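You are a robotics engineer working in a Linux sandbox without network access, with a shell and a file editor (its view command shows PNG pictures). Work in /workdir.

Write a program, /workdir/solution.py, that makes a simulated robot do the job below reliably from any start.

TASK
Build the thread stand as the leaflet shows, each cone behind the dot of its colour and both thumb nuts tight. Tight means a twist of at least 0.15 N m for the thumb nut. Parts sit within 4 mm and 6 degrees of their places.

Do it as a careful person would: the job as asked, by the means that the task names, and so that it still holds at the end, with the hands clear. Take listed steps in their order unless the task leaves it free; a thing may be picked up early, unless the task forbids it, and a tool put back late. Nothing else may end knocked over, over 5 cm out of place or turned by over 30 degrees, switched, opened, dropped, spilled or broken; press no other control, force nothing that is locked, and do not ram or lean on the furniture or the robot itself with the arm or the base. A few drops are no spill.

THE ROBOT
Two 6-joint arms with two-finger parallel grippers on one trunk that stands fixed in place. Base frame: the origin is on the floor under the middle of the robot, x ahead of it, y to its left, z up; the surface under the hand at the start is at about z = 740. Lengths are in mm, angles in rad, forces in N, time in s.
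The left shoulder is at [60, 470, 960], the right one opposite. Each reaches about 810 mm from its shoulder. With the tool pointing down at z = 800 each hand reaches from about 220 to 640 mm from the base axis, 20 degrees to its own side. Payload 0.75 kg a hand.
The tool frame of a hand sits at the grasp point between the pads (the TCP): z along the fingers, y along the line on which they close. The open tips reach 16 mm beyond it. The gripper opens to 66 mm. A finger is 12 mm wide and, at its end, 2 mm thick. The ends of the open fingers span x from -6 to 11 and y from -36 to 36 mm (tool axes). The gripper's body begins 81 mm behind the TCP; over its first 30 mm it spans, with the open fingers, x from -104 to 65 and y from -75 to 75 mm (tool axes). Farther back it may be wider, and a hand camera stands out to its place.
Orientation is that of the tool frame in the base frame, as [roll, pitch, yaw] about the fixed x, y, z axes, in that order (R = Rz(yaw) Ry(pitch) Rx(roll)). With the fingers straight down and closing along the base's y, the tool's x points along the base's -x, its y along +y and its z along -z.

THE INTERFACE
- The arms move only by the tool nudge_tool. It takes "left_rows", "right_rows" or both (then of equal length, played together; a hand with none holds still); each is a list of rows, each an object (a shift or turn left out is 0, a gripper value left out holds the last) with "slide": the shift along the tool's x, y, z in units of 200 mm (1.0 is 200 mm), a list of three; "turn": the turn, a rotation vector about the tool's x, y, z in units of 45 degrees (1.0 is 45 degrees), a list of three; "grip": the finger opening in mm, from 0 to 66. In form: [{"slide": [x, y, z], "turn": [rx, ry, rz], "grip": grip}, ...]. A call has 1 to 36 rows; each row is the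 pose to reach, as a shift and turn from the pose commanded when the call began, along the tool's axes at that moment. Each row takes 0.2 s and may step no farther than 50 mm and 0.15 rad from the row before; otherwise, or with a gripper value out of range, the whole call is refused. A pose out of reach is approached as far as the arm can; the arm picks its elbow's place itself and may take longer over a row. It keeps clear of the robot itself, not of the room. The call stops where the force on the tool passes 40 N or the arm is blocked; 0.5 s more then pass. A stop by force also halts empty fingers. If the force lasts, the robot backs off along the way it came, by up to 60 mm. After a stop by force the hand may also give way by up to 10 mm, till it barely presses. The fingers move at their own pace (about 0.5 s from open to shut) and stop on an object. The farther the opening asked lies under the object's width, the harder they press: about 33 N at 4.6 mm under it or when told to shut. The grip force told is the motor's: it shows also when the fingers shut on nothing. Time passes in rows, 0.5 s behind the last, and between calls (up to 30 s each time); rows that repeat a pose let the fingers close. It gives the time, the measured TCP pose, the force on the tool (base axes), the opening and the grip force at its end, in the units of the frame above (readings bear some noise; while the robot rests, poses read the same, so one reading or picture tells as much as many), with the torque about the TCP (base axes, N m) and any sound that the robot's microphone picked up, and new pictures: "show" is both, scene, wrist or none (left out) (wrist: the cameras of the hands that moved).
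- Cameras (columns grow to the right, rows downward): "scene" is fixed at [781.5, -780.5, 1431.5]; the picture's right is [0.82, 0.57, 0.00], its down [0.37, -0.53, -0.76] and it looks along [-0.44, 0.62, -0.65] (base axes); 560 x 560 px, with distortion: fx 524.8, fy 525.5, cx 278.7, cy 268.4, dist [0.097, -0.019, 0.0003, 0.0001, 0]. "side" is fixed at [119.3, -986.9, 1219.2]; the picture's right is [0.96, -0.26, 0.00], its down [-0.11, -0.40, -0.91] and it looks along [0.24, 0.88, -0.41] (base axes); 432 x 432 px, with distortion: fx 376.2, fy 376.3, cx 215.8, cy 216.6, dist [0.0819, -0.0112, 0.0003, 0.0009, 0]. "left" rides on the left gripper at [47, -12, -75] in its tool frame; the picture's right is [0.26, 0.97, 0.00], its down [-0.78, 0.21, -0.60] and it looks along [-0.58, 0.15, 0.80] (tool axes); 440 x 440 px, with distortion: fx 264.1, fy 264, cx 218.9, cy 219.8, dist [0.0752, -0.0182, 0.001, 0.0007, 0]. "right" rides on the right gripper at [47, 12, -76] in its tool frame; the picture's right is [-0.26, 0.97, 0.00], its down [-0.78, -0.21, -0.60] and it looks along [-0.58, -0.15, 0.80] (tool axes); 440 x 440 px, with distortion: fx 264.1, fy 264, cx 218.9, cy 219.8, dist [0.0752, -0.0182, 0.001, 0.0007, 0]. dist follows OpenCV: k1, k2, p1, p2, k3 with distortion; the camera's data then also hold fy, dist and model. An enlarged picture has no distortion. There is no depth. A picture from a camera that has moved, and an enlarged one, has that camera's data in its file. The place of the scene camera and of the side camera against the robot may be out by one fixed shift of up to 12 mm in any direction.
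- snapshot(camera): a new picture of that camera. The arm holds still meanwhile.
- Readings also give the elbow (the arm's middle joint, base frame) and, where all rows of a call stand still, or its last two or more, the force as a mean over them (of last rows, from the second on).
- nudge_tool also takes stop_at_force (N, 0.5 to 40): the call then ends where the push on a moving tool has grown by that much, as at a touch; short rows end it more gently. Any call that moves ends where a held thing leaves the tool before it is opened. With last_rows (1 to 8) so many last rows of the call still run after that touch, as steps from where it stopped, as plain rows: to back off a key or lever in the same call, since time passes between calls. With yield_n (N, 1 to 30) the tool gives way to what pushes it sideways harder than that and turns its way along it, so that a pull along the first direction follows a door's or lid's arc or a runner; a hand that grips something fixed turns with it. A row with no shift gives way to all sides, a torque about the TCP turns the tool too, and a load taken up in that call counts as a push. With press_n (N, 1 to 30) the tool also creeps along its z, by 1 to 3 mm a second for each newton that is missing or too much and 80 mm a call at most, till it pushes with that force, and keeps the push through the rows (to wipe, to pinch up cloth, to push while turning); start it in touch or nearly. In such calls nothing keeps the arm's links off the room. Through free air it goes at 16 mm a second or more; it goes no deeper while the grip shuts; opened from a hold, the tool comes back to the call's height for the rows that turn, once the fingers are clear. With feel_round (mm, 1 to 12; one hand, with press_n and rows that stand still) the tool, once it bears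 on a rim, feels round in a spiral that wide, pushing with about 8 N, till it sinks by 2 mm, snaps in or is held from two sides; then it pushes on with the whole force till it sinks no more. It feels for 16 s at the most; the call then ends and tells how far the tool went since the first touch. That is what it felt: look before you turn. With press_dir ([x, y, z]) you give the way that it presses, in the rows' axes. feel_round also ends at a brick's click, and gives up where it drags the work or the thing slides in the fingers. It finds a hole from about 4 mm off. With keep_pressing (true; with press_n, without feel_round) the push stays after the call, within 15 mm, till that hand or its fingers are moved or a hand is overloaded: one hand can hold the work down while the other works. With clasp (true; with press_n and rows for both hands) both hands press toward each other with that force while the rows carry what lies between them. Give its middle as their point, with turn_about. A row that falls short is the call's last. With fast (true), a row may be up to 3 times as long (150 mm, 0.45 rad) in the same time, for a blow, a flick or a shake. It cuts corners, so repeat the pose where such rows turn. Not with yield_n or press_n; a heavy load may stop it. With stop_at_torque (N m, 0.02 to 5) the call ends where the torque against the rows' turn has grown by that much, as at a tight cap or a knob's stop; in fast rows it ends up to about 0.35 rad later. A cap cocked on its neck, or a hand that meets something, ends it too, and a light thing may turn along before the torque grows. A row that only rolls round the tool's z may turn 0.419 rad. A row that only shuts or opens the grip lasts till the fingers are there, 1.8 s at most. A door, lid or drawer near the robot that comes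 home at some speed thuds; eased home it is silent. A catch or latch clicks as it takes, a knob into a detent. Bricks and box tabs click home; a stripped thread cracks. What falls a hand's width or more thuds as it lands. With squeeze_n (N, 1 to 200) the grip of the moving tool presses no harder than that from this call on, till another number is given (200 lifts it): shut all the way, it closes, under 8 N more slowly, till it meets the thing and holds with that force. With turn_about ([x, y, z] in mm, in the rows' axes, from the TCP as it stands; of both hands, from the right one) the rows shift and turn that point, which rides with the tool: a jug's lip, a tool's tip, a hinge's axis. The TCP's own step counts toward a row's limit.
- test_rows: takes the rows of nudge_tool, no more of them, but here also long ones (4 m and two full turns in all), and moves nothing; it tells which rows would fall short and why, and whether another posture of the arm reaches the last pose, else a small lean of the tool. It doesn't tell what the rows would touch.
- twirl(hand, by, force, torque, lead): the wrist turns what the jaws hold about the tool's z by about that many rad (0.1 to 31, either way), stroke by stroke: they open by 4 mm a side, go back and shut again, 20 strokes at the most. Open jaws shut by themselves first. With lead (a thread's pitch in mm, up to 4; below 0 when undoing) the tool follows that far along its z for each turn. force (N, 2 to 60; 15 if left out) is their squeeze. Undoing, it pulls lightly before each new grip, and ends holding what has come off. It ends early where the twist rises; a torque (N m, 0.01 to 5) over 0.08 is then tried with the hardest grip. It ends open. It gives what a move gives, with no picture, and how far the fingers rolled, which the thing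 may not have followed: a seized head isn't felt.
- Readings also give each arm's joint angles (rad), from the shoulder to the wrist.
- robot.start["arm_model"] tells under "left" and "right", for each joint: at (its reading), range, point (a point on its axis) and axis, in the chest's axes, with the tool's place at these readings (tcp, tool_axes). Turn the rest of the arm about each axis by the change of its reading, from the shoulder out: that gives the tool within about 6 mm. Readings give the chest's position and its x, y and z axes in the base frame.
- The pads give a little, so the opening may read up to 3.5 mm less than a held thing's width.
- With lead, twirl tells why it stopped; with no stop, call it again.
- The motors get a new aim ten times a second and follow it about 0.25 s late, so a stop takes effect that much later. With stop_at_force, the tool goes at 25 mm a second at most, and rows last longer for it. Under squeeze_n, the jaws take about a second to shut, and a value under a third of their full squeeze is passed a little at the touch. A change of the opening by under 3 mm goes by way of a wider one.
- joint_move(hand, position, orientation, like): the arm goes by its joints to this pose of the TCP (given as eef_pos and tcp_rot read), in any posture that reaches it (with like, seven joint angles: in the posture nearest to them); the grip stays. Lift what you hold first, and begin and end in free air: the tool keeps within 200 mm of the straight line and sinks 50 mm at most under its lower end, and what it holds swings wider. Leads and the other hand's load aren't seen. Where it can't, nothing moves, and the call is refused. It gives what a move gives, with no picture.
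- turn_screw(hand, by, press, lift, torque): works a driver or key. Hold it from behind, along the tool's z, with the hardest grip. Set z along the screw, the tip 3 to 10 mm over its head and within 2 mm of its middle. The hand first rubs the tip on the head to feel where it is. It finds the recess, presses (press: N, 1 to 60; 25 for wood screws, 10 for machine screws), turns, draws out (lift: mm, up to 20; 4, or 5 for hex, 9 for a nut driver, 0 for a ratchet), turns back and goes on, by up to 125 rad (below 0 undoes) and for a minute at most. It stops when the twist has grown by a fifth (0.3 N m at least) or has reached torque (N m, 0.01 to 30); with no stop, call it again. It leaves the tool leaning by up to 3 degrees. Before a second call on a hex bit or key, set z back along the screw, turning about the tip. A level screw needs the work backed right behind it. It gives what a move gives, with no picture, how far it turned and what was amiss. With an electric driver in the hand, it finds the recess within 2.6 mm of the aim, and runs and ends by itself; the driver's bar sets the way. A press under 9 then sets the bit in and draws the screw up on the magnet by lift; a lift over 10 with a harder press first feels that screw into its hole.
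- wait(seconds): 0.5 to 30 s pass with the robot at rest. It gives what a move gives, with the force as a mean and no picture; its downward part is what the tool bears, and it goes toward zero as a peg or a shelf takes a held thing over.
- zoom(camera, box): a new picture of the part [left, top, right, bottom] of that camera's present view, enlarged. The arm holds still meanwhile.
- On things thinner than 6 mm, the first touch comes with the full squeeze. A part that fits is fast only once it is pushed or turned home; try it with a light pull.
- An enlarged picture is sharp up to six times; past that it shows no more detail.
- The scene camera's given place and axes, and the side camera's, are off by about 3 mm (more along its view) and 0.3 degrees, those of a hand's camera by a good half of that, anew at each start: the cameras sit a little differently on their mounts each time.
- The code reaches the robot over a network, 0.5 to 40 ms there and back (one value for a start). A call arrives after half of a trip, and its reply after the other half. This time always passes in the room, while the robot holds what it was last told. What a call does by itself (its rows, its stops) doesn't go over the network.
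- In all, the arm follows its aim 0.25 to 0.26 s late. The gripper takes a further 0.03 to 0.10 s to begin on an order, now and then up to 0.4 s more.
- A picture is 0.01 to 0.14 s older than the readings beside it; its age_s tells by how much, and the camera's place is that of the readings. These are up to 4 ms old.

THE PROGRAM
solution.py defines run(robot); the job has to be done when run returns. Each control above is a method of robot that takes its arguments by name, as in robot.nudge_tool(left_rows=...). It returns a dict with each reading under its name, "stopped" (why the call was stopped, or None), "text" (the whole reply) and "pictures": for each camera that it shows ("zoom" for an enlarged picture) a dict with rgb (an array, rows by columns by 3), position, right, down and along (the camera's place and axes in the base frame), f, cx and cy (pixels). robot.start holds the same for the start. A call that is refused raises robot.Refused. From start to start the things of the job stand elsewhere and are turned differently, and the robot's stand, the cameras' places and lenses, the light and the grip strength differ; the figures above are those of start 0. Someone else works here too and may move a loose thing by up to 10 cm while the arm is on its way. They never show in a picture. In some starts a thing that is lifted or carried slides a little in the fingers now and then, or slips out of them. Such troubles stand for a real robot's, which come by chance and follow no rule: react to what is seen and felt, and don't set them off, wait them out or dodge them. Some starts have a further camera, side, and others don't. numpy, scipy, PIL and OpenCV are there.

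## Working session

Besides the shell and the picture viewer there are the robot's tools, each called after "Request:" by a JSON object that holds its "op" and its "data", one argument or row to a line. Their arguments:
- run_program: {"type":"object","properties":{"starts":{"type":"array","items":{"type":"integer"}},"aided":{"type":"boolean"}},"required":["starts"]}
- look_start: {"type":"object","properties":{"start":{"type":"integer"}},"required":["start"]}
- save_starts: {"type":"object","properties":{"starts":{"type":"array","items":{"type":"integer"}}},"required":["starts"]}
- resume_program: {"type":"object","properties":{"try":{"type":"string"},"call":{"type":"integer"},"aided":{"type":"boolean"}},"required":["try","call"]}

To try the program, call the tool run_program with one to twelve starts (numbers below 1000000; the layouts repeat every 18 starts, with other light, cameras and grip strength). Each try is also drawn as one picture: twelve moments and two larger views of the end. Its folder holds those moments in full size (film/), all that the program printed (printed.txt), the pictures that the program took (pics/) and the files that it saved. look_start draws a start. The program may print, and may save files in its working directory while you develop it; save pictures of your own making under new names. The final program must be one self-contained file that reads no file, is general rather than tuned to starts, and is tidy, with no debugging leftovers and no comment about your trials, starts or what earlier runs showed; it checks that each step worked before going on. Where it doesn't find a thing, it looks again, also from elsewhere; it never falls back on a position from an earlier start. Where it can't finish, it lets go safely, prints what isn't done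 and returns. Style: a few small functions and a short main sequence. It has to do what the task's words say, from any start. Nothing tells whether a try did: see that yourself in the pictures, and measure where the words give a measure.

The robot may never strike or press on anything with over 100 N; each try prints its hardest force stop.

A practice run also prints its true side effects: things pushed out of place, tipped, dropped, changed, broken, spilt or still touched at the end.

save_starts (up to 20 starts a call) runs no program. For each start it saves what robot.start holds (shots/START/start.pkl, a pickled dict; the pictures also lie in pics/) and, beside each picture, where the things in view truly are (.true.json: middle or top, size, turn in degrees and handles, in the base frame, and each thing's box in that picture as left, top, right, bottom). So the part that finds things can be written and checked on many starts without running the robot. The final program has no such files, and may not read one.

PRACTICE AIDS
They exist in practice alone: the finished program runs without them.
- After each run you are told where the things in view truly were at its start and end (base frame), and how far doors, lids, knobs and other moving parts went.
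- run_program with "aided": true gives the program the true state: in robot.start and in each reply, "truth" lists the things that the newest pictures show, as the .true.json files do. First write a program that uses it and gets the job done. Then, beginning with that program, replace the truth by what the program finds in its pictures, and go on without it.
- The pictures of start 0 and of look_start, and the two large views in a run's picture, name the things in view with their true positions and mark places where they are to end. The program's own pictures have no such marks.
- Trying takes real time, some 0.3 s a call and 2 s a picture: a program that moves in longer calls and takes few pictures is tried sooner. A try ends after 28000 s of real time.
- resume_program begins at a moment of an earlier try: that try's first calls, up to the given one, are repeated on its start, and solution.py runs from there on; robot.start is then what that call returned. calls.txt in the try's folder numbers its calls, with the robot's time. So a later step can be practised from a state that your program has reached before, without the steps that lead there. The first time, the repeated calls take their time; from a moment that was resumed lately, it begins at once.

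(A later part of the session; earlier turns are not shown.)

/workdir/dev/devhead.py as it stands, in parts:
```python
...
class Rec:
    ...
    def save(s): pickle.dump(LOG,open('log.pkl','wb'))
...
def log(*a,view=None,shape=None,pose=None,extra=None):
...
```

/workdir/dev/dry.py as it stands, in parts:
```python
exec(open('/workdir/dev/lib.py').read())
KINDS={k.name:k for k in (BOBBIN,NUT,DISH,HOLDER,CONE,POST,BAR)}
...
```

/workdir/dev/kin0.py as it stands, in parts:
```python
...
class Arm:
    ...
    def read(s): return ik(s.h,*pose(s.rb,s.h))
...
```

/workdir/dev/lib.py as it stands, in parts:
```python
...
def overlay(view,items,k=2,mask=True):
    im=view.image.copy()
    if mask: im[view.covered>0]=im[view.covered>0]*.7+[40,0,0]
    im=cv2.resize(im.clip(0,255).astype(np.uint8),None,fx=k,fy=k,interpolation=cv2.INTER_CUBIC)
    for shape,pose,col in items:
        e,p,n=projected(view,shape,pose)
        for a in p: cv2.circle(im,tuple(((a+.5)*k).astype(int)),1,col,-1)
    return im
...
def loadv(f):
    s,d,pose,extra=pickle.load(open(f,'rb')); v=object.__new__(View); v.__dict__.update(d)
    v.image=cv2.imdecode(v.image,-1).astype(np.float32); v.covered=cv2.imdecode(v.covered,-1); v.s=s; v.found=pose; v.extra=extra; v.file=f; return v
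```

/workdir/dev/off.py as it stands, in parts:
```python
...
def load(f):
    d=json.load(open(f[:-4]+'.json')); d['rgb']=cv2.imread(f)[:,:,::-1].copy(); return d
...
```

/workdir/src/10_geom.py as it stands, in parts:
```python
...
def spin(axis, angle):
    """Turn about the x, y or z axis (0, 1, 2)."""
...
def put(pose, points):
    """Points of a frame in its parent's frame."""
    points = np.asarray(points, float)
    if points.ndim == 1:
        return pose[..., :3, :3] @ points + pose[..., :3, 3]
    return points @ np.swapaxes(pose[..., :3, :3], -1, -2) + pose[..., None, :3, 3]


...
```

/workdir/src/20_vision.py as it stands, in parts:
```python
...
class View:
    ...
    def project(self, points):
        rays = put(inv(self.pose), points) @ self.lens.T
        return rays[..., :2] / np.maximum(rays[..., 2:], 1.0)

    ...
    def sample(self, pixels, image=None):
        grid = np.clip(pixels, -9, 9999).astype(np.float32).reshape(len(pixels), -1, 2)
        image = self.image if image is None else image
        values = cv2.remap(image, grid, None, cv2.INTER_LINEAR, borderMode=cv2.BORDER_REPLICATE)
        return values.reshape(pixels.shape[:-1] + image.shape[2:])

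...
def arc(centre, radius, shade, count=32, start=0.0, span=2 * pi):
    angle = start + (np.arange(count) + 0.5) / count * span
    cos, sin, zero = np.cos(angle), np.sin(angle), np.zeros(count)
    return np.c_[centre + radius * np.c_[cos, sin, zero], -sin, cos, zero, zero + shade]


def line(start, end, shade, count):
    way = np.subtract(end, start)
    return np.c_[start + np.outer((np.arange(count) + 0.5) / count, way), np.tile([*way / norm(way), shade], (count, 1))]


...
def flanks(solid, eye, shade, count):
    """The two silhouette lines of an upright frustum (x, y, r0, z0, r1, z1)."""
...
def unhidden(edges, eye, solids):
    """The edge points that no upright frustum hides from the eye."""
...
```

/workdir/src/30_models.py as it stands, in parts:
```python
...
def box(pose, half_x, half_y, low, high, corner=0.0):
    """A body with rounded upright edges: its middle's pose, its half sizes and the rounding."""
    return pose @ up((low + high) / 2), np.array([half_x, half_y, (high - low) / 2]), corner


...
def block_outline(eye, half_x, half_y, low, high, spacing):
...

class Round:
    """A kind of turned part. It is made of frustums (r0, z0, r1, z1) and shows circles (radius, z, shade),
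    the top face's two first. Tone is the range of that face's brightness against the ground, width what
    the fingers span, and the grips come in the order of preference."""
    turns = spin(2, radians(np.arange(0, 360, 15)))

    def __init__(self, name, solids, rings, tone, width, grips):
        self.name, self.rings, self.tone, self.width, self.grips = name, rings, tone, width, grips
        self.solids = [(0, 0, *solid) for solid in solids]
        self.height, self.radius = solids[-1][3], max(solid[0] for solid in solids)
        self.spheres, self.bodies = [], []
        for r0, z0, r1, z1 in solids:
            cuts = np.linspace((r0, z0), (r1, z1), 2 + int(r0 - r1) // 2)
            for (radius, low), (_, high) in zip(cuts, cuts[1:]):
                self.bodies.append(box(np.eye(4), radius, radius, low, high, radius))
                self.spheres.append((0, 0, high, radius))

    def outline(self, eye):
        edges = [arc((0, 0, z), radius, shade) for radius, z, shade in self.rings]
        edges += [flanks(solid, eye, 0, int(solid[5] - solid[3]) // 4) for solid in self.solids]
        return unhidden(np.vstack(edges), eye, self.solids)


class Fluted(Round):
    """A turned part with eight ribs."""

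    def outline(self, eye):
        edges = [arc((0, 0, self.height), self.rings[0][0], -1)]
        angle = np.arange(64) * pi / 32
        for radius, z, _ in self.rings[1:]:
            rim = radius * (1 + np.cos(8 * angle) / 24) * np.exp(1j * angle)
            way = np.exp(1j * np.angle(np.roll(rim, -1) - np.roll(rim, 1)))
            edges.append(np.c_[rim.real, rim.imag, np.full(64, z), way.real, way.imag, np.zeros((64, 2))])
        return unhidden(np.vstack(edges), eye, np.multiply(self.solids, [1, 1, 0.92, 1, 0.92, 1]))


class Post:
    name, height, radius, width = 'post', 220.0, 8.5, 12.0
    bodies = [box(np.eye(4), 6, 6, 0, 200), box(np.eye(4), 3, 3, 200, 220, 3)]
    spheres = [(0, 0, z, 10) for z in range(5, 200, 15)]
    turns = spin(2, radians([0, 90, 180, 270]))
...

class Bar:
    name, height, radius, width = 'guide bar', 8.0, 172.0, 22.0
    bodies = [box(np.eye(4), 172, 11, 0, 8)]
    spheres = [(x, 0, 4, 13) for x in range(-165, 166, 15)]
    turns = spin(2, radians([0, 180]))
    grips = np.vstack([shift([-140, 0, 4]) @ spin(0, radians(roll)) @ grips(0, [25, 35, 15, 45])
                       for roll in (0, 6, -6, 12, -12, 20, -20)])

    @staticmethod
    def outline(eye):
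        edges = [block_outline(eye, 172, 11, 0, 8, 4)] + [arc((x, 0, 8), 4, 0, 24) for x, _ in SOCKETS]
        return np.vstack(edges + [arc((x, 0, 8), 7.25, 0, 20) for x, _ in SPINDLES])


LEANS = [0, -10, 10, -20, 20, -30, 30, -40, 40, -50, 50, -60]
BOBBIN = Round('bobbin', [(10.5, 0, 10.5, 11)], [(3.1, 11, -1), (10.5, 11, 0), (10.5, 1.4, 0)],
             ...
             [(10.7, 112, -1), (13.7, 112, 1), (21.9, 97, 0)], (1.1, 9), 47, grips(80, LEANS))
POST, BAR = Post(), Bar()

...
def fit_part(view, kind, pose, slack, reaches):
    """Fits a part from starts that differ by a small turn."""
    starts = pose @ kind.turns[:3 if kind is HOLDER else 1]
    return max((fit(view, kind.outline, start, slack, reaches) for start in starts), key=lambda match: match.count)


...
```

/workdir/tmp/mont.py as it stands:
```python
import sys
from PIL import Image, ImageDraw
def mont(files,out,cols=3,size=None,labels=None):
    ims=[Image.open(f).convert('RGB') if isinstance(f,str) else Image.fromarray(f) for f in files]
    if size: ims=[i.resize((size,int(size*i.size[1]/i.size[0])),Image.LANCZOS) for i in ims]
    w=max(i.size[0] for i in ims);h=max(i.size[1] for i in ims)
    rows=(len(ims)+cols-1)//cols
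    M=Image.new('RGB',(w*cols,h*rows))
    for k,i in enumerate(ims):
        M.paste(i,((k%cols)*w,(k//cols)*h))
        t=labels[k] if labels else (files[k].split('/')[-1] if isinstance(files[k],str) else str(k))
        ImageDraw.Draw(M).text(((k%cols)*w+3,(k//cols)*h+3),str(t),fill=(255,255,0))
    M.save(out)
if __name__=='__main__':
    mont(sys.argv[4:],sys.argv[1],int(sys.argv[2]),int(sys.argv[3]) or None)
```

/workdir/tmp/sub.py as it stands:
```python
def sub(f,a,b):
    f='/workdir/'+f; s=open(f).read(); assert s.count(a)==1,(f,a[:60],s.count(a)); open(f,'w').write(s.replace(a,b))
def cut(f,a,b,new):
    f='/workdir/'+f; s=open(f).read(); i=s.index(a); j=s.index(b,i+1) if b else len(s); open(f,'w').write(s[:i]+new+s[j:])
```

Request:
{"op": "run_program", "data": {
  "starts": [0,5,13]
}}

```text
start 0: the program ran to its end; ended at 89 s after 126 calls; force stops 0; side effects: none; picture: runs/017_start0/film.png
truly, at the start (base frame, mm): thread stand base middle [381.0, 11.0, 790.0], turned -102.0 degrees; cone dish middle [489.0, -505.0, 749.0], turned 79.0 degrees; cone holder middle [248.0, 303.0, 766.0], turned -91.0 degrees; yellow overlock cone middle [490.0, 394.0, 802.0], turned -112.0 degrees; cone dish middle [252.0, -263.0, 755.0], turned -90.0 degrees; cone holder middle [250.0, 413.0, 766.0], turned -91.0 degrees; green overlock cone middle [487.0, 298.0, 802.0], turned -91.0 degrees; cone dish middle [353.0, -284.0, 755.0], turned 41.0 degrees; cone holder middle [316.0, 272.0, 766.0], turned 66.0 degrees; red overlock cone middle [402.0, 410.0, 802.0], turned -91.0 degrees; cone dish middle [595.0, -387.0, 749.0], turned -104.0 degrees; cone holder middle [321.0, 377.0, 766.0], turned 168.0 degrees; blue overlock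 cone middle [399.0, 300.0, 802.0], turned -91.0 degrees; thread guide bar middle [215.0, 14.0, 764.0], turned -92.0 degrees; square post middle [478.0, -268.0, 856.0], turned -90.0 degrees; square post middle [478.0, -368.0, 856.0], turned -90.0 degrees
truly, at the end (base frame, mm): thread stand base middle [377.0, 2.0, 790.0], turned -103.0 degrees; cone dish middle [489.0, -505.0, 749.0], turned 79.0 degrees; cone holder middle [248.0, 303.0, 766.0], turned -91.0 degrees; yellow overlock cone middle [490.0, 394.0, 802.0], turned -112.0 degrees; cone dish middle [252.0, -263.0, 755.0], turned -90.0 degrees; cone holder middle [250.0, 413.0, 766.0], turned -91.0 degrees; green overlock cone middle [487.0, 298.0, 802.0], turned -91.0 degrees; cone dish middle [353.0, -284.0, 755.0], turned 41.0 degrees; cone holder middle [316.0, 272.0, 766.0], turned 66.0 degrees; red overlock cone middle [402.0, 410.0, 802.0], turned -91.0 degrees; cone dish middle [595.0, -387.0, 749.0], turned -104.0 degrees; cone holder middle [321.0, 377.0, 766.0], turned 168.0 degrees; blue overlock cone middle [399.0, 300.0, 802.0], turned -91.0 degrees; thread guide bar middle [215.0, 14.0, 764.0], turned -92.0 degrees; square post middle [478.0, -268.0, 856.0], turned -90.0 degrees; square post middle [478.0, -368.0, 856.0], turned -90.0 degrees
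143

start 5: the program ran to its end; ended at 670 s after 626 calls; force stops 0; side effects: none; picture: runs/017_start5/film.png
truly, at the start (base frame, mm): thread stand base middle [462.0, 57.0, 790.0], turned -87.0 degrees; cone dish middle [302.0, -323.0, 755.0], turned -90.0 degrees; cone holder middle [362.0, 543.0, 760.0], turned 80.0 degrees; yellow overlock cone middle [528.0, 443.0, 802.0], turned -90.0 degrees; cone dish middle [369.0, -447.0, 749.0], turned 75.0 degrees; cone holder middle [288.0, 443.0, 766.0], turned -90.0 degrees; green overlock cone middle [528.0, 333.0, 802.0], turned -90.0 degrees; cone dish middle [702.0, -265.0, 749.0], turned 26.0 degrees; cone holder middle [329.0, 336.0, 766.0], turned -84.0 degrees; red overlock cone middle [440.0, 443.0, 802.0], turned -90.0 degrees; cone dish middle [470.0, -337.0, 755.0], turned 2.0 degrees; cone holder middle [360.0, 443.0, 766.0], turned -90.0 degrees; blue overlock cone middle [440.0, 333.0, 802.0], turned -90.0 degrees; thread guide bar middle [278.0, 49.0, 764.0], turned -97.0 degrees; square post middle [528.0, -218.0, 856.0], turned -90.0 degrees; square post middle [528.0, -318.0, 856.0], turned -90.0 degrees
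truly, at the end (base frame, mm): thread stand base middle [462.0, 57.0, 790.0], turned -87.0 degrees; cone dish middle [474.0, 20.0, 765.0], turned 142.0 degrees; cone holder middle [468.0, 167.0, 794.0], turned 25.0 degrees; yellow overlock cone middle [468.0, 166.0, 815.0], turned -132.0 degrees; cone dish middle [478.0, -52.0, 765.0], turned -31.0 degrees; cone holder middle [471.0, 93.0, 794.0], turned -124.0 degrees; green overlock cone middle [471.0, 93.0, 815.0], turned -117.0 degrees; cone dish middle [468.0, 167.0, 765.0], turned 117.0 degrees; cone holder middle [478.0, -53.0, 794.0], turned 100.0 degrees; red overlock cone middle [475.0, 19.0, 815.0], turned -10.0 degrees; cone dish middle [471.0, 93.0, 765.0], turned -28.0 degrees; cone holder middle [475.0, 20.0, 794.0], turned 133.0 degrees; blue overlock cone middle [478.0, -53.0, 815.0], turned -86.0 degrees; thread guide bar middle [472.0, 58.0, 960.0], turned -87.0 degrees; square post middle [465.0, 217.0, 866.0], turned 2.0 degrees; square post middle [480.0, -102.0, 866.0], turned -88.0 degrees
Trouble('the thumb nut is out of reach')
1234

start 13: the program ran to its end; ended at 193 s after 217 calls; force stops 0; side effects: stand nut is still touched; picture: runs/017_start13/film.png
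truly, at the start (base frame, mm): thread stand base middle [388.0, 68.0, 790.0], turned -91.0 degrees; cone dish middle [331.0, -442.0, 749.0], turned -140.0 degrees; cone holder middle [238.0, 333.0, 766.0], turned -90.0 degrees; yellow overlock cone middle [478.0, 443.0, 802.0], turned -90.0 degrees; cone dish middle [252.0, -213.0, 755.0], turned -90.0 degrees; cone holder middle [308.0, 329.0, 766.0], turned -171.0 degrees; green overlock cone middle [486.0, 350.0, 802.0], turned 1.0 degrees; cone dish middle [317.0, -306.0, 755.0], turned -70.0 degrees; cone holder middle [570.0, 450.0, 760.0], turned 105.0 degrees; red overlock cone middle [387.0, 470.0, 802.0], turned 134.0 degrees; cone dish middle [645.0, -197.0, 749.0], turned 118.0 degrees; cone holder middle [318.0, 592.0, 760.0], turned 6.0 degrees; blue overlock cone middle [390.0, 333.0, 802.0], turned -90.0 degrees; thread guide bar middle [282.0, 53.0, 764.0], turned -90.0 degrees; square post middle [478.0, -218.0, 856.0], turned -90.0 degrees; square post middle [478.0, -318.0, 856.0], turned -90.0 degrees
truly, at the end (base frame, mm): thread stand base middle [388.0, 68.0, 790.0], turned -91.0 degrees; cone dish middle [331.0, -442.0, 749.0], turned -140.0 degrees; cone holder middle [238.0, 333.0, 766.0], turned -90.0 degrees; yellow overlock cone middle [478.0, 443.0, 802.0], turned -90.0 degrees; cone dish middle [252.0, -212.0, 755.0], turned -90.0 degrees; cone holder middle [308.0, 329.0, 766.0], turned -171.0 degrees; green overlock cone middle [486.0, 350.0, 802.0], turned 1.0 degrees; cone dish middle [317.0, -305.0, 755.0], turned -70.0 degrees; cone holder middle [570.0, 450.0, 760.0], turned 105.0 degrees; red overlock cone middle [387.0, 470.0, 802.0], turned 134.0 degrees; cone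 dish middle [645.0, -197.0, 749.0], turned 118.0 degrees; cone holder middle [318.0, 592.0, 760.0], turned 6.0 degrees; blue overlock cone middle [390.0, 333.0, 802.0], turned -90.0 degrees; thread guide bar middle [400.0, 69.0, 960.0], turned -91.0 degrees; square post middle [401.0, 228.0, 866.0], turned -1.0 degrees; square post middle [396.0, -92.0, 866.0], turned -1.0 degrees
Trouble('there is no free way for the right arm')
300
```

```bash
cd /workdir && grep -E "test|pull" runs/017_start0/out.txt | cut -d' ' -f3- | cut -c1-150; awk '/seat cone/{f=1} f' runs/017_start5/out.txt | grep -vE "steer|base|direct|===| hold " | cut -d' ' -f1,3- | sed 's/measure//' | tail -62 | cut -c1-100
```

```text
test 230 774 every row is in reach
test 215 774 every row is in reach
test 205 774 right hand would fall short: row 1 (row 1: the arm would meet the robot's body; short by 18.0 mm and 0.0 rad; no clear posture reaches th
test 195 774 right hand would fall short: row 1 (row 1: the arm would meet the robot's body; short by 31.0 mm and 0.0 rad; no clear posture reaches th
test 185 774 right hand would fall short: row 1 (row 1: the arm would meet the robot's body; short by 41.0 mm and 0.0 rad; no clear posture reaches th
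test 170 774 right hand would fall short: row 1 (row 1: the arm would meet the robot's body; short by 55.0 mm and 0.0 rad; no clear posture reaches th
test 230 790 every row is in reach
test 215 790 every row is in reach
test 205 790 right hand would fall short: row 1 (row 1: the arm would meet the robot's body; short by 10.0 mm and 0.0 rad; no clear posture reaches th
test 195 790 right hand would fall short: row 1 (row 1: the arm would meet the robot's body; short by 21.0 mm and 0.0 rad; no clear posture reaches th
test 185 790 right hand would fall short: row 1 (row 1: the arm would meet the robot's body; short by 32.0 mm and 0.0 rad; no clear posture reaches th
test 170 790 right hand would fall short: row 1 (row 1: the arm would meet the robot's body; short by 46.0 mm and 0.0 rad; no clear posture reaches th
pull [-0.2 -0.7 -0.4] 16.10 21.40 -3.10
pull [-4.5 -5.5 -0.3] 13.30 21.10 -3.80
pull [-6.8 -9.8 -0.3] 11.40 20.00 -4.30
485 gap 11.10 [-0.3 0.4 -0.2]
486  post left 0.77 104 [ 1.8 0.1 -1.7] 1.73
491  post left 0.76 104 [-0.2 1.5 -0.8] 0.44
496 engage 0 [0. 0.] [ 6.6 -1. -4.6] 6.50 -5.10 14.80
497 engage 1 [-0.7 0.6] [ 7.4 -0.9 -4.8] -2.20 1.80 8.50
499 engage 2 [ 0.1 -1.3] [ 6.9 -0.9 -5.2] 7.70 -4.30 14.50
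500 down -6.00 [8.7 1.3 3.8] 2.70 -1.70 12.40
501  post left 0.87 87 [-5. -0.3 2.2] 0.53
504  post left 0.74 87 [ 2.8 0. -5.4] 0.17
508  post right 0.81 127 [ 3.2 -1.2 -0.5] 0.36
513 gap 11.10 [-0.6 -0.6 0.9]
514  post right 0.77 103 [0.8 0.1 2.5] 1.01
516  post right 0.77 103 [-1.9 0.5 -2.6] 0.83
518  post right 0.82 80 [-0.2 -0.8 1.9] 1.03
528 engage 0 [0. 0.] [ -0.8 -0.5 -12. ] 17.70 17.10 1.50
529 down -6.00 [2.7 2.1 0.6] 8.00 8.00 14.30
530  post right 0.72 97 [ 1.6 -3.8 0.5] 1.26
533  post right 0.71 111 [ 2.4 -0.5 -5.1] 0.19
534 plan right 2 4.77
535 plan left 0 3.09
538  guide bar right 0.87 351 [ 1.6 -2.1 -1. ] 0.77
539  guide bar left 0.87 353 [2.7 3.4 0.3] 0.92
545 gap 21.40 21.30 [ 0.1 -0. -0.5]
546  guide bar right 0.84 319 [1.1 0.5 0.3] 2.66
547  guide bar left 0.86 329 [ 0.4 -0. -1.1] 2.31
549  guide bar right 0.82 313 [-0. 0.8 0.8] 3.00
550  guide bar left 0.83 316 [ 0. -0.1 -0.7] 1.86
553  guide bar right 0.79 297 [-0.7 -0.7 -1.9] 1.16
554  post right 0.74 39 [-2.1 -0.4 5. ] 0.19
555  guide bar left 0.81 309 [2.6 0.6 0.3] 1.69
556  post left 0.82 50 [-0.2 -2.2 0.2] 0.14
565 engage 0 [0. 0.] [-0.3 2. -9.7] 18.70 15.40 2.90
570 engage 0 [0. 0.] [ 1.4 1.6 -13.1] 1.50 -0.80 3.00
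571 down -6.00 [ 0.7 0.7 -6.7] [ 1.5 -1.2 3.2] -2.80 -1.70 5.80
574  guide bar right 0.71 201 [ 1. 1.3 -1. ] 0.31
575  guide bar left 0.77 286 [ 1. -1.7 0.3] 0.50
575 relay [352. 0. 740.] 3.32 right 0.00
578  thumb nut right 0.71 48 [-0.8 -1.7 3. ] 0.07
582 gap 23.80 [-0.9 -0.5 -1.1]
583  thumb nut right 0.53 30 [ 0.6 1.1 -1.1] 1.29
585  thumb nut right 0.56 32 [ 0.2 0.2 -0.8] 2.73
587  thumb nut right 0.53 30 [-0.1 0. 0.1] 0.85
594  thumb nut left 0.69 47 [1.6 2.6 1.9] 0.01
598 gap 23.80 [ 0.2 -0.9 1. ]
599  thumb nut left 0.71 39 [ 0. -0. -1.] 1.20
601  thumb nut left 0.59 35 [ 0.5 -1.4 -2.2] 1.59
603  thumb nut left 0.49 29 [ 0.2 1. -1.1] 1.89
604  stud left 0.64 28 [-1.3 -0.9 4.9] 0.13
610 touch [ 2. -1. -1.] 179.09 -1.36 23.80 10.30 -7.20 9.40 0.25 0.25 0.01 None t: 593.6 left joints
611  thumb nut left 0.48 29 [-0. 0.3 -0.2] 0.37
612 turned [ 0.6 -1.9 -0.9] 179.07 1.35 23.80 -11.00 7.60 0.50 -0.25 -0.17 0.04 None t: 597.9 left j
613  thumb nut left 0.48 29 [-0.4 0.2 -0.1] 1.11
615 turned [ 1.9 1.2 -5.7] 179.70 -3.04 23.80 -9.50 6.70 -3.10 -0.16 -0.19 0.03 None t: 606.4 left h
616  thumb nut left 0.43 26 [ 0.2 -0.2 0.3] 0.38
617 twirl [ 0.2 1.2 33.3] 179.25 2.76 66.00 -8.10 5.60 -6.20 -0.18 -0.27 0.00 the force on the tool 
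618  thumb nut left 0.16 11 [-0.9 0.1 -6.2] 2.31
620  thumb nut left 0.00 0 [0. 0. 0.] 0.45
622  thumb nut left 0.00 0 [0. 0. 0.] 0.44
624  thumb nut left 0.00 0 [0. 0. 0.] 0.44
625 after [ 0.5 1. -8.5]
626 sync [ 0.4 0.1 -2.2]
626 y", line 1430, in run else: (screw_test if seat.kind is NUT else fit_on)(B,fetch(B,seat),seat) F
```

View /workdir/runs/017_start5/film.png

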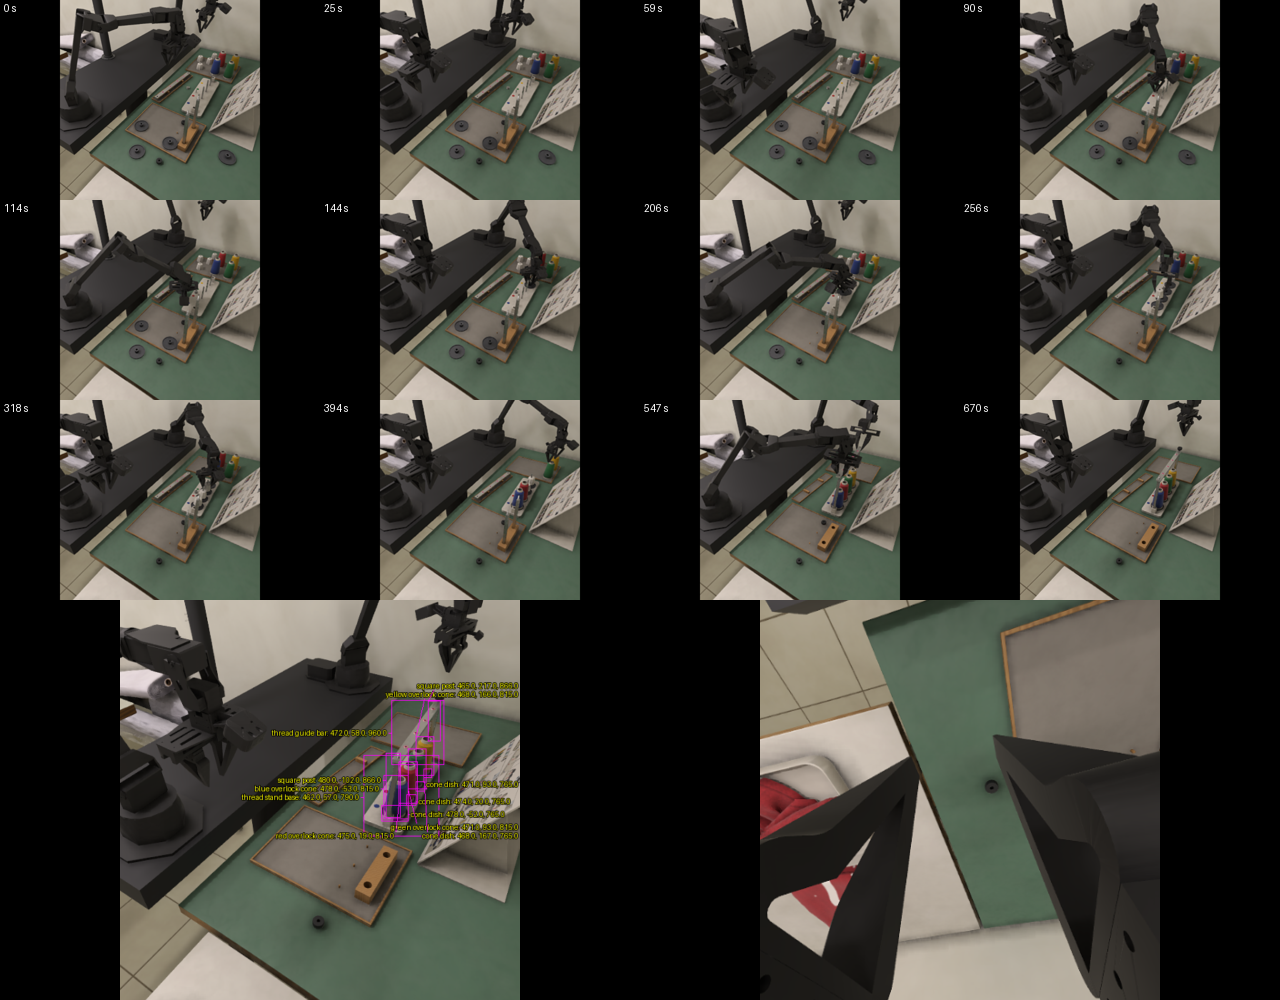

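```bash
cd /workdir && python3 - <<'E'
import pickle
L=pickle.load(open('runs/017_start5/log.pkl','rb'))
for i in (617,619):
    r=L[i][2]; print(i,r['t'],r['stopped'],'||',[ (k,v) for k,v in r.items() if not k.startswith(('left','right','chest')) and k not in('text','pictures','t','stopped')]); print(r['text'][:330] if i==617 else r['text'][-300:])
E
cd runs/017_start5; python3 ../../tmp/mont.py ../../tmp/a.png 4 400 m0491.jpg m0504.jpg m0518.jpg m0553.jpg m0554.jpg m0594.jpg m0604.jpg m0618.jpg
```

```text
617 659.5 the force on the tool changed by as much as was asked; the commanded pose is now the measured one || [('fingers rolled', 6.056), ('strokes', 3)]
t: 659.5
left_eef_pos: [468.7, 214.0, 1032.7]
left_tcp_rot: [-3.107, -0.024, -0.175]
left_wrist_force: [-8.1, 5.6, -6.2]
left_torque: [-0.18, -0.27, 0.0]
left_finger_gap: 66.0
left_grip_force: 0.1
left_joint angles: [0.578, 0.44, 0.0, 1.044, -0.042, 1.649, -2.742]
left_elbow: [212.0, 371.0, 1206.2]
right_eef_pos: [273.1, -456.3,
619 664.5 the jaws are shut, and hold nothing || [('fingers rolled', 0.0), ('strokes', 0)]
ht_grip_force: 0.1
right_joint angles: [0.098, -0.482, 0.0, 2.053, -0.035, 1.573, 0.091]
right_elbow: [-26.1, -478.1, 1253.1]
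chest position: [0.0, -0.0, 959.9]
chest axes: [[1.0, 0.0, 0.0], [0.0, 1.0, 0.0], [0.0, 0.0, 1.0]]
fingers rolled: 0.0
strokes: 0
stopped: the jaws are shut, and hold nothing
```

View /workdir/tmp/a.png

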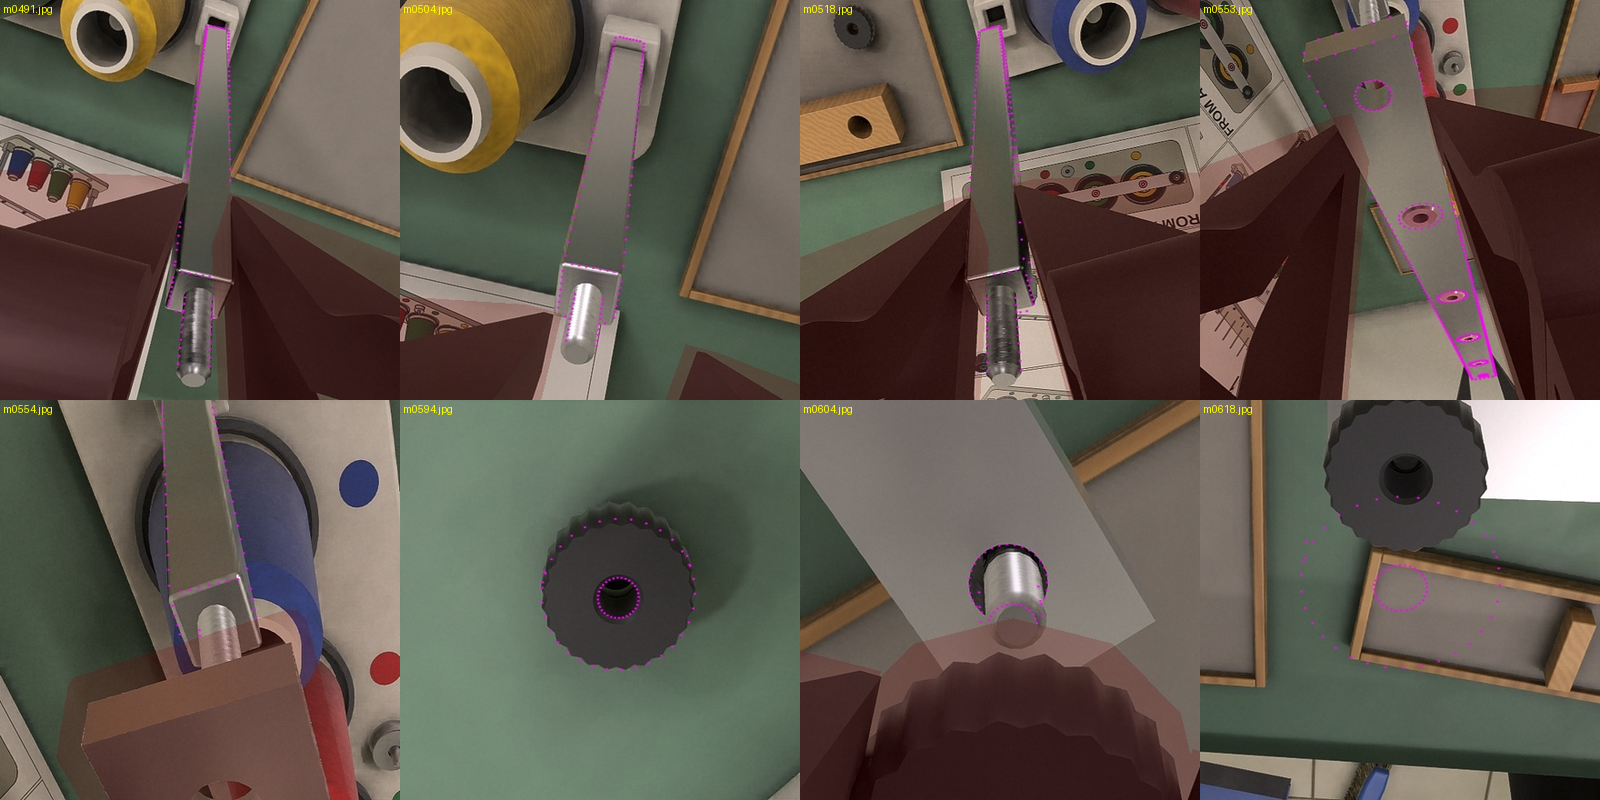

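```bash
cd /workdir && awk '$1>=470 && $1<=501' runs/017_start5/out.txt | grep -E "hold|base|steer" | cut -d' ' -f1,3- | tail -12 | tr '\n' ';'; echo; awk '$1>102' runs/017_start13/out.txt | grep -E "hold|engage|down|relay" | cut -d' ' -f1,3- | cut -c1-62 | head -16 | tr '\n' ';'; echo; grep -h "measure cone" runs/017_start5/out.txt | cut -d' ' -f6- | head -12 | tr '\n' ';'
python3 - <<'E'
exec(open('dev/lib.py').read())
ims=[]
for f in ('017_start5/v0486','017_start5/v0491','017_start5/v0516','017_start5/v0533'):
    v=loadv('runs/%s.pkl'%f)
    for z,h in ((3,30),(207,75)):
        c=v.project(put(v.found,[0,0,z])); im=overlay(v,[(POST.outline,v.found,(255,0,255))],k=4,mask=False); im=cv2.getRectSubPix(im,(8*h,8*h),tuple(4*c)); ims.append(im)
mont(ims,'tmp/a.png',4,400)
E
```

```text
477 hold [-90. -1.5 35.5] [55.6 -0.4] 11.10;479 hold [-89.1 -2.2 39.1] [55.3 -0.1] 11.10;482 steer [-2.3 0.2 -2.9];483 steer [ 0.4 -0.2 -1.4];484 steer [ 0.6 -0.4 0.3];486 hold [ 21.2 1.7 190.3] [-7.5 -0.3] 11.10;491 hold [ 21.3 3.2 191. ] [-7.6 -0.7] 11.10;492 base left 1.00 19 [ 0.4 -1.1 -0.9 -0.1 0.3 -0.1];493 steer [2.2 2.7 0.4];494 steer [1. 0.8 0.4];495 steer [-0. 0.6 -1.3];501 hold [ 25.9 2.7 188.2] [-8.9 -0.7] 11.30;
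111 hold [-86.5 -1.5 34.6] [55.7 -0.1] 11.20;113 hold [-87. -0.8 31.8] [55.9 -0.4] 11.20;115 hold [-99.2 -0.8 34.1] [55.9 -0.2] 11.20;122 hold [ 21.6 -1.3 186.2] [-6.5 0.4] 11.20;127 hold [ 21.8 -0.8 187.1] [-6.5 0.2] 11.20;133 engage 0 [0. 0.] [ 0.4 0.8 -11.8] 1.00 -2.20 4.30;134 down -6.00 [ 6.5 -2.7 0.4] 5.40 -4.80 15.30;135 hold [ 22.8 2.8 186.8] [-7. -0.9] 11.20;149 hold [ -0.7 0.6 187.4] [ 0.3 -0.2] 11.20;151 hold [ 0.4 0.7 189.2] [-0.3 -0.2] 11.20;153 hold [ 0.1 0.8 190.1] [-0.4 -0.3] 11.20;160 engage 0 [0. 0.] [ 0.4 -0.2 -14.2] 1.50 2.20 4.00;161 down -6.00 [ 1.9 2.4 -1.7] 6.60 8.40 13.00;162 hold [ -0.8 0.4 190.8] [-0.2 -0.4] 11.20;183 hold [-122.7 -0.8 74.6] [-24.7 0.4] 21.60;184 hold [-126.8 -0.3 72.6] [-23.7 -0.3] 21.60;
0.92 129 [1.5 2.1 2.4] 0.33;0.79 96 [ 0.5 0.6 -0.4] 0.44;0.81 99 [ 0. -0.1 0. ] 0.10;0.72 88 [-0.2 0.1 -0.1] 0.67;0.82 101 [-0.4 0.7 -0. ] 0.46;0.92 129 [0.9 0.1 0.8] 0.46;0.81 113 [0.7 0.8 1.6] 0.31;0.41 50 [2.5 0. 0.6] 1.96;0.59 75 [1.4 2.8 0.7] 3.55;0.58 74 [-0.3 0.3 -0. ] 0.47;0.54 69 [ 4.1 1.1 -0.5] 2.16;0.70 102 [ 1.1 -2.1 1.7] 0.14;
```

View /workdir/tmp/a.png

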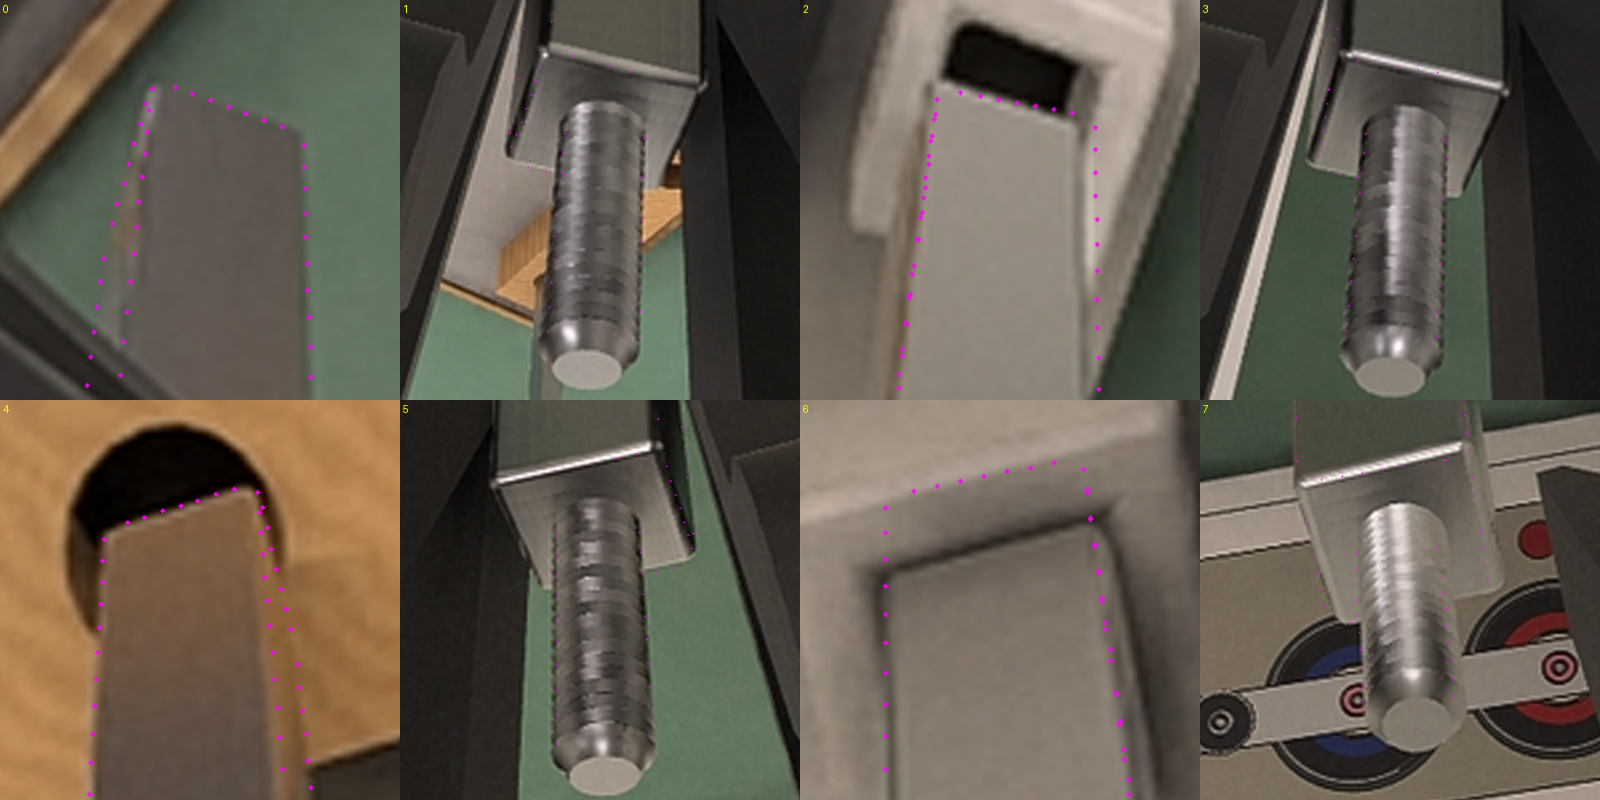

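```bash
cd /workdir && python3 - <<'E'
exec(open('tmp/sub.py').read())
cut('src/30_models.py',"class Round:","class Bar:",'''class Round:
    """A kind of turned part. It is made of frustums (r0, z0, r1, z1) and shows circles (radius, z, shade),
    the top face's two first; all but the first may have ribs (number, share of the radius). Tone is the
    range of the top face's brightness against the ground, width what the fingers span at the grip's height."""
    turns = spin(2, radians(np.arange(0, 360, 15)))

    def __init__(self, name, solids, rings, tone, width, grip, ribs=(0, 0)):
        self.name, self.rings, self.tone, self.width, self.ribs = name, rings, tone, width, ribs
        self.grips = grips(grip, [0, -10, 10, -20, 20, -30, 30, -40, 40, -50, 50, -60])
        self.height, self.radius = solids[-1][3], max(solid[0] for solid in solids)
        self.solids = np.array([(0, 0, *solid) for solid in solids], float)
        self.solids[:, 2::2] *= 1 - 2 * ribs[1]
        self.spheres, self.bodies = [], []
        for r0, z0, r1, z1 in solids:
            cuts = np.linspace((r0, z0), (r1, z1), 2 + int(r0 - r1) // 2)
            for (radius, low), (_, high) in zip(cuts, cuts[1:]):
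                self.bodies.append(box(np.eye(4), radius, radius, low, high, radius))
                self.spheres.append((0, 0, high, radius))

    def outline(self, eye):
        edges = [arc((0, 0, z), radius, shade) for radius, z, shade in self.rings]
        if self.ribs[0]:
            edges[1:] = [ribbed(radius, z, *self.ribs) for radius, z, _ in self.rings[1:]]
        else:
            edges += [flanks(solid, eye, 0, int(solid[5] - solid[3]) // 4) for solid in self.solids]
        return unhidden(np.vstack(edges), eye, self.solids)


class Post:
    name, height, radius, width, ribs = 'post', 220.0, 8.5, 12.0, (0, 0)
    bodies = [box(np.eye(4), 6, 6, 0, 200), box(np.eye(4), 3, 3, 200, 220, 3)]
    spheres = [(0, 0, z, 10) for z in range(5, 200, 15)]
    turns = spin(2, radians([0, 90, 180, 270]))
    grips = np.vstack([grips(180, [0, -7, 7, 14, -14]), grips(95, [-75, -90, 75, -60, 60])])

    @staticmethod
    def outline(eye):
        stud = (0, 0, 2.95, 200, 2.95, 218.8)
        edges = [block_outline(eye, 5.9, 5.9, 0.2, 199.75, 1.0), flanks(stud, eye, 0, 10),
                 arc((0, 0, 200), 2.95, 0, 16), arc((0, 0, 220), 1.8, 0, 16)]
        return unhidden(np.vstack(edges), eye, [stud])


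''')
cut('src/30_models.py',"LEANS = [","POST, BAR =",'''BOBBIN = Round('bobbin', [(10.5, 0, 10.5, 11)], [(3.1, 11, -1), (10.5, 11, 0), (10.5, 1.4, 0)], (0.85, 9), 21, 8.5)
NUT = Round('thumb nut', [(8, 0, 8, 5), (12, 5, 12, 15)], [(3.6, 15, -1), (11.7, 15, 0), (11.7, 5, -1)],
            (0, 0.85), 24, 10.5, (20, 0.03))
DISH = Round('dish', [(34.5, 0, 34.5, 6), (9, 6, 9, 18)], [(4.5, 18, -1), (9, 18, 0), (34.5, 6, 0), (31.9, 6, -1)],
             (0, 1.25), 18, 11.5)
HOLDER = Round('holder', [(23, 0, 17.5, 40)], [(5.1, 40, -1), (17.1, 37.8, 1), (22.2, 0.2, 0)],
               (1.25, 9), 39, 24, (8, 0.042))
CONE = Round('cone', [(29.5, 0, 29.5, 7), (29.6, 7, 21.9, 97), (14, 97, 13.7, 112)],
             [(10.7, 112, -1), (13.7, 112, 1), (21.9, 97, 0)], (1.1, 9), 47, 80)
''')
sub('src/30_models.py',"name, height, radius, width = 'guide bar', 8.0, 172.0, 22.0","name, height, radius, width, ribs = 'guide bar', 8.0, 172.0, 22.0, (0, 0)")
sub('src/30_models.py','''    """Fits a part from starts that differ by a small turn."""
    starts = pose @ kind.turns[:3 if kind is HOLDER else 1]''','''    """Fits a part; one with ribs from several turns."""
    starts = pose @ spin(2, np.arange(3) * 2 * pi / 3 / kind.ribs[0]) if kind.ribs[0] else [pose]''')
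sub('src/20_vision.py','''def line(''','''def ribbed(radius, z, ribs, depth):
    angle = np.arange(80) * pi / 40
    rim = radius * (1 + depth * np.cos(ribs * angle)) * np.exp(1j * angle)
    way = np.exp(1j * np.angle(np.roll(rim, -1) - np.roll(rim, 1)))
    return np.c_[rim.real, rim.imag, np.full(80, z), way.real, way.imag, np.zeros((80, 2))]


def line(''')
E
python3 - <<'E'
exec(open('dev/lib.py').read())
v=loadv('runs/017_start5/v0594.pkl'); P=v.found; z=15; r=12
ang=np.arange(240)*pi/120; rr=np.arange(r-2,r+2,.02)
pts=np.stack([np.cos(ang)[:,None]*rr,np.sin(ang)[:,None]*rr,np.zeros((240,len(rr)))+z],-1)
pr=v.sample(v.project(put(P,pts.reshape(-1,3))).reshape(240,-1,2)).mean(2); R=rr[gaussian_filter1d(pr,4,axis=1,order=1).argmax(1)]
F=abs(np.fft.rfft(R))/120; print([(k,round(F[k],2)) for k in np.argsort(-F)[:6]],P[2,3])
E
python3 tmp/t15.py cone '017_start5' '[(10.7, 112, -1), (13.7, 112, 1), (21.9, 97, 0)]' '[(29.5, 0, 29.5, 7), (29.6, 7, 21.9, 95), (14, 97, 13.7, 111)]' 2>/dev/null; cp tmp/a.png tmp/b.png; python3 tmp/t15.py thumb '017_start*' '[(3.6, 15, -1), (11.7, 15, 0), (11.7, 5, -1)]' '[(11.2,5.5,11.2,14)]' 2>/dev/null; python3 -c "
from PIL import Image
a=Image.open('tmp/a.png');b=Image.open('tmp/b.png');a.paste(b.crop((0,0,1600,400)),(0,400));a.save('tmp/a.png')"
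```

```text
[(np.int64(0), np.float64(24.63)), (np.int64(1), np.float64(0.82)), (np.int64(2), np.float64(0.45)), (np.int64(3), np.float64(0.15)), (np.int64(25), np.float64(0.12)), (np.int64(23), np.float64(0.12))] 741.8905313815545
[[10.83, 112.0], [13.58, 111.99], [21.86, 97.04]] share 0.69 min 0.42 [0.74 0.4  0.69] dz hover 2.4+-0.4 held 2.2+-0.4
[[10.84, 112.0], [13.44, 111.99], [21.83, 97.11]] share 0.82 min 0.61 [0.95 0.66 0.79] dz hover 2.4+-0.3 held 2.3+-0.4
[[4.13, 15.0], [13.43, 15.05], [13.45, 3.61]] share 0.39 min 0.15 [0.34 0.38 0.35] dz hover 3.5+-1.6 held 2.4+-1.6
[[4.89, 15.0], [16.26, 14.88], [16.31, 1.66]] share 0.28 min 0.14 [0.42 0.25 0.17] dz hover nan+-nan held -1.4+-0.0
```

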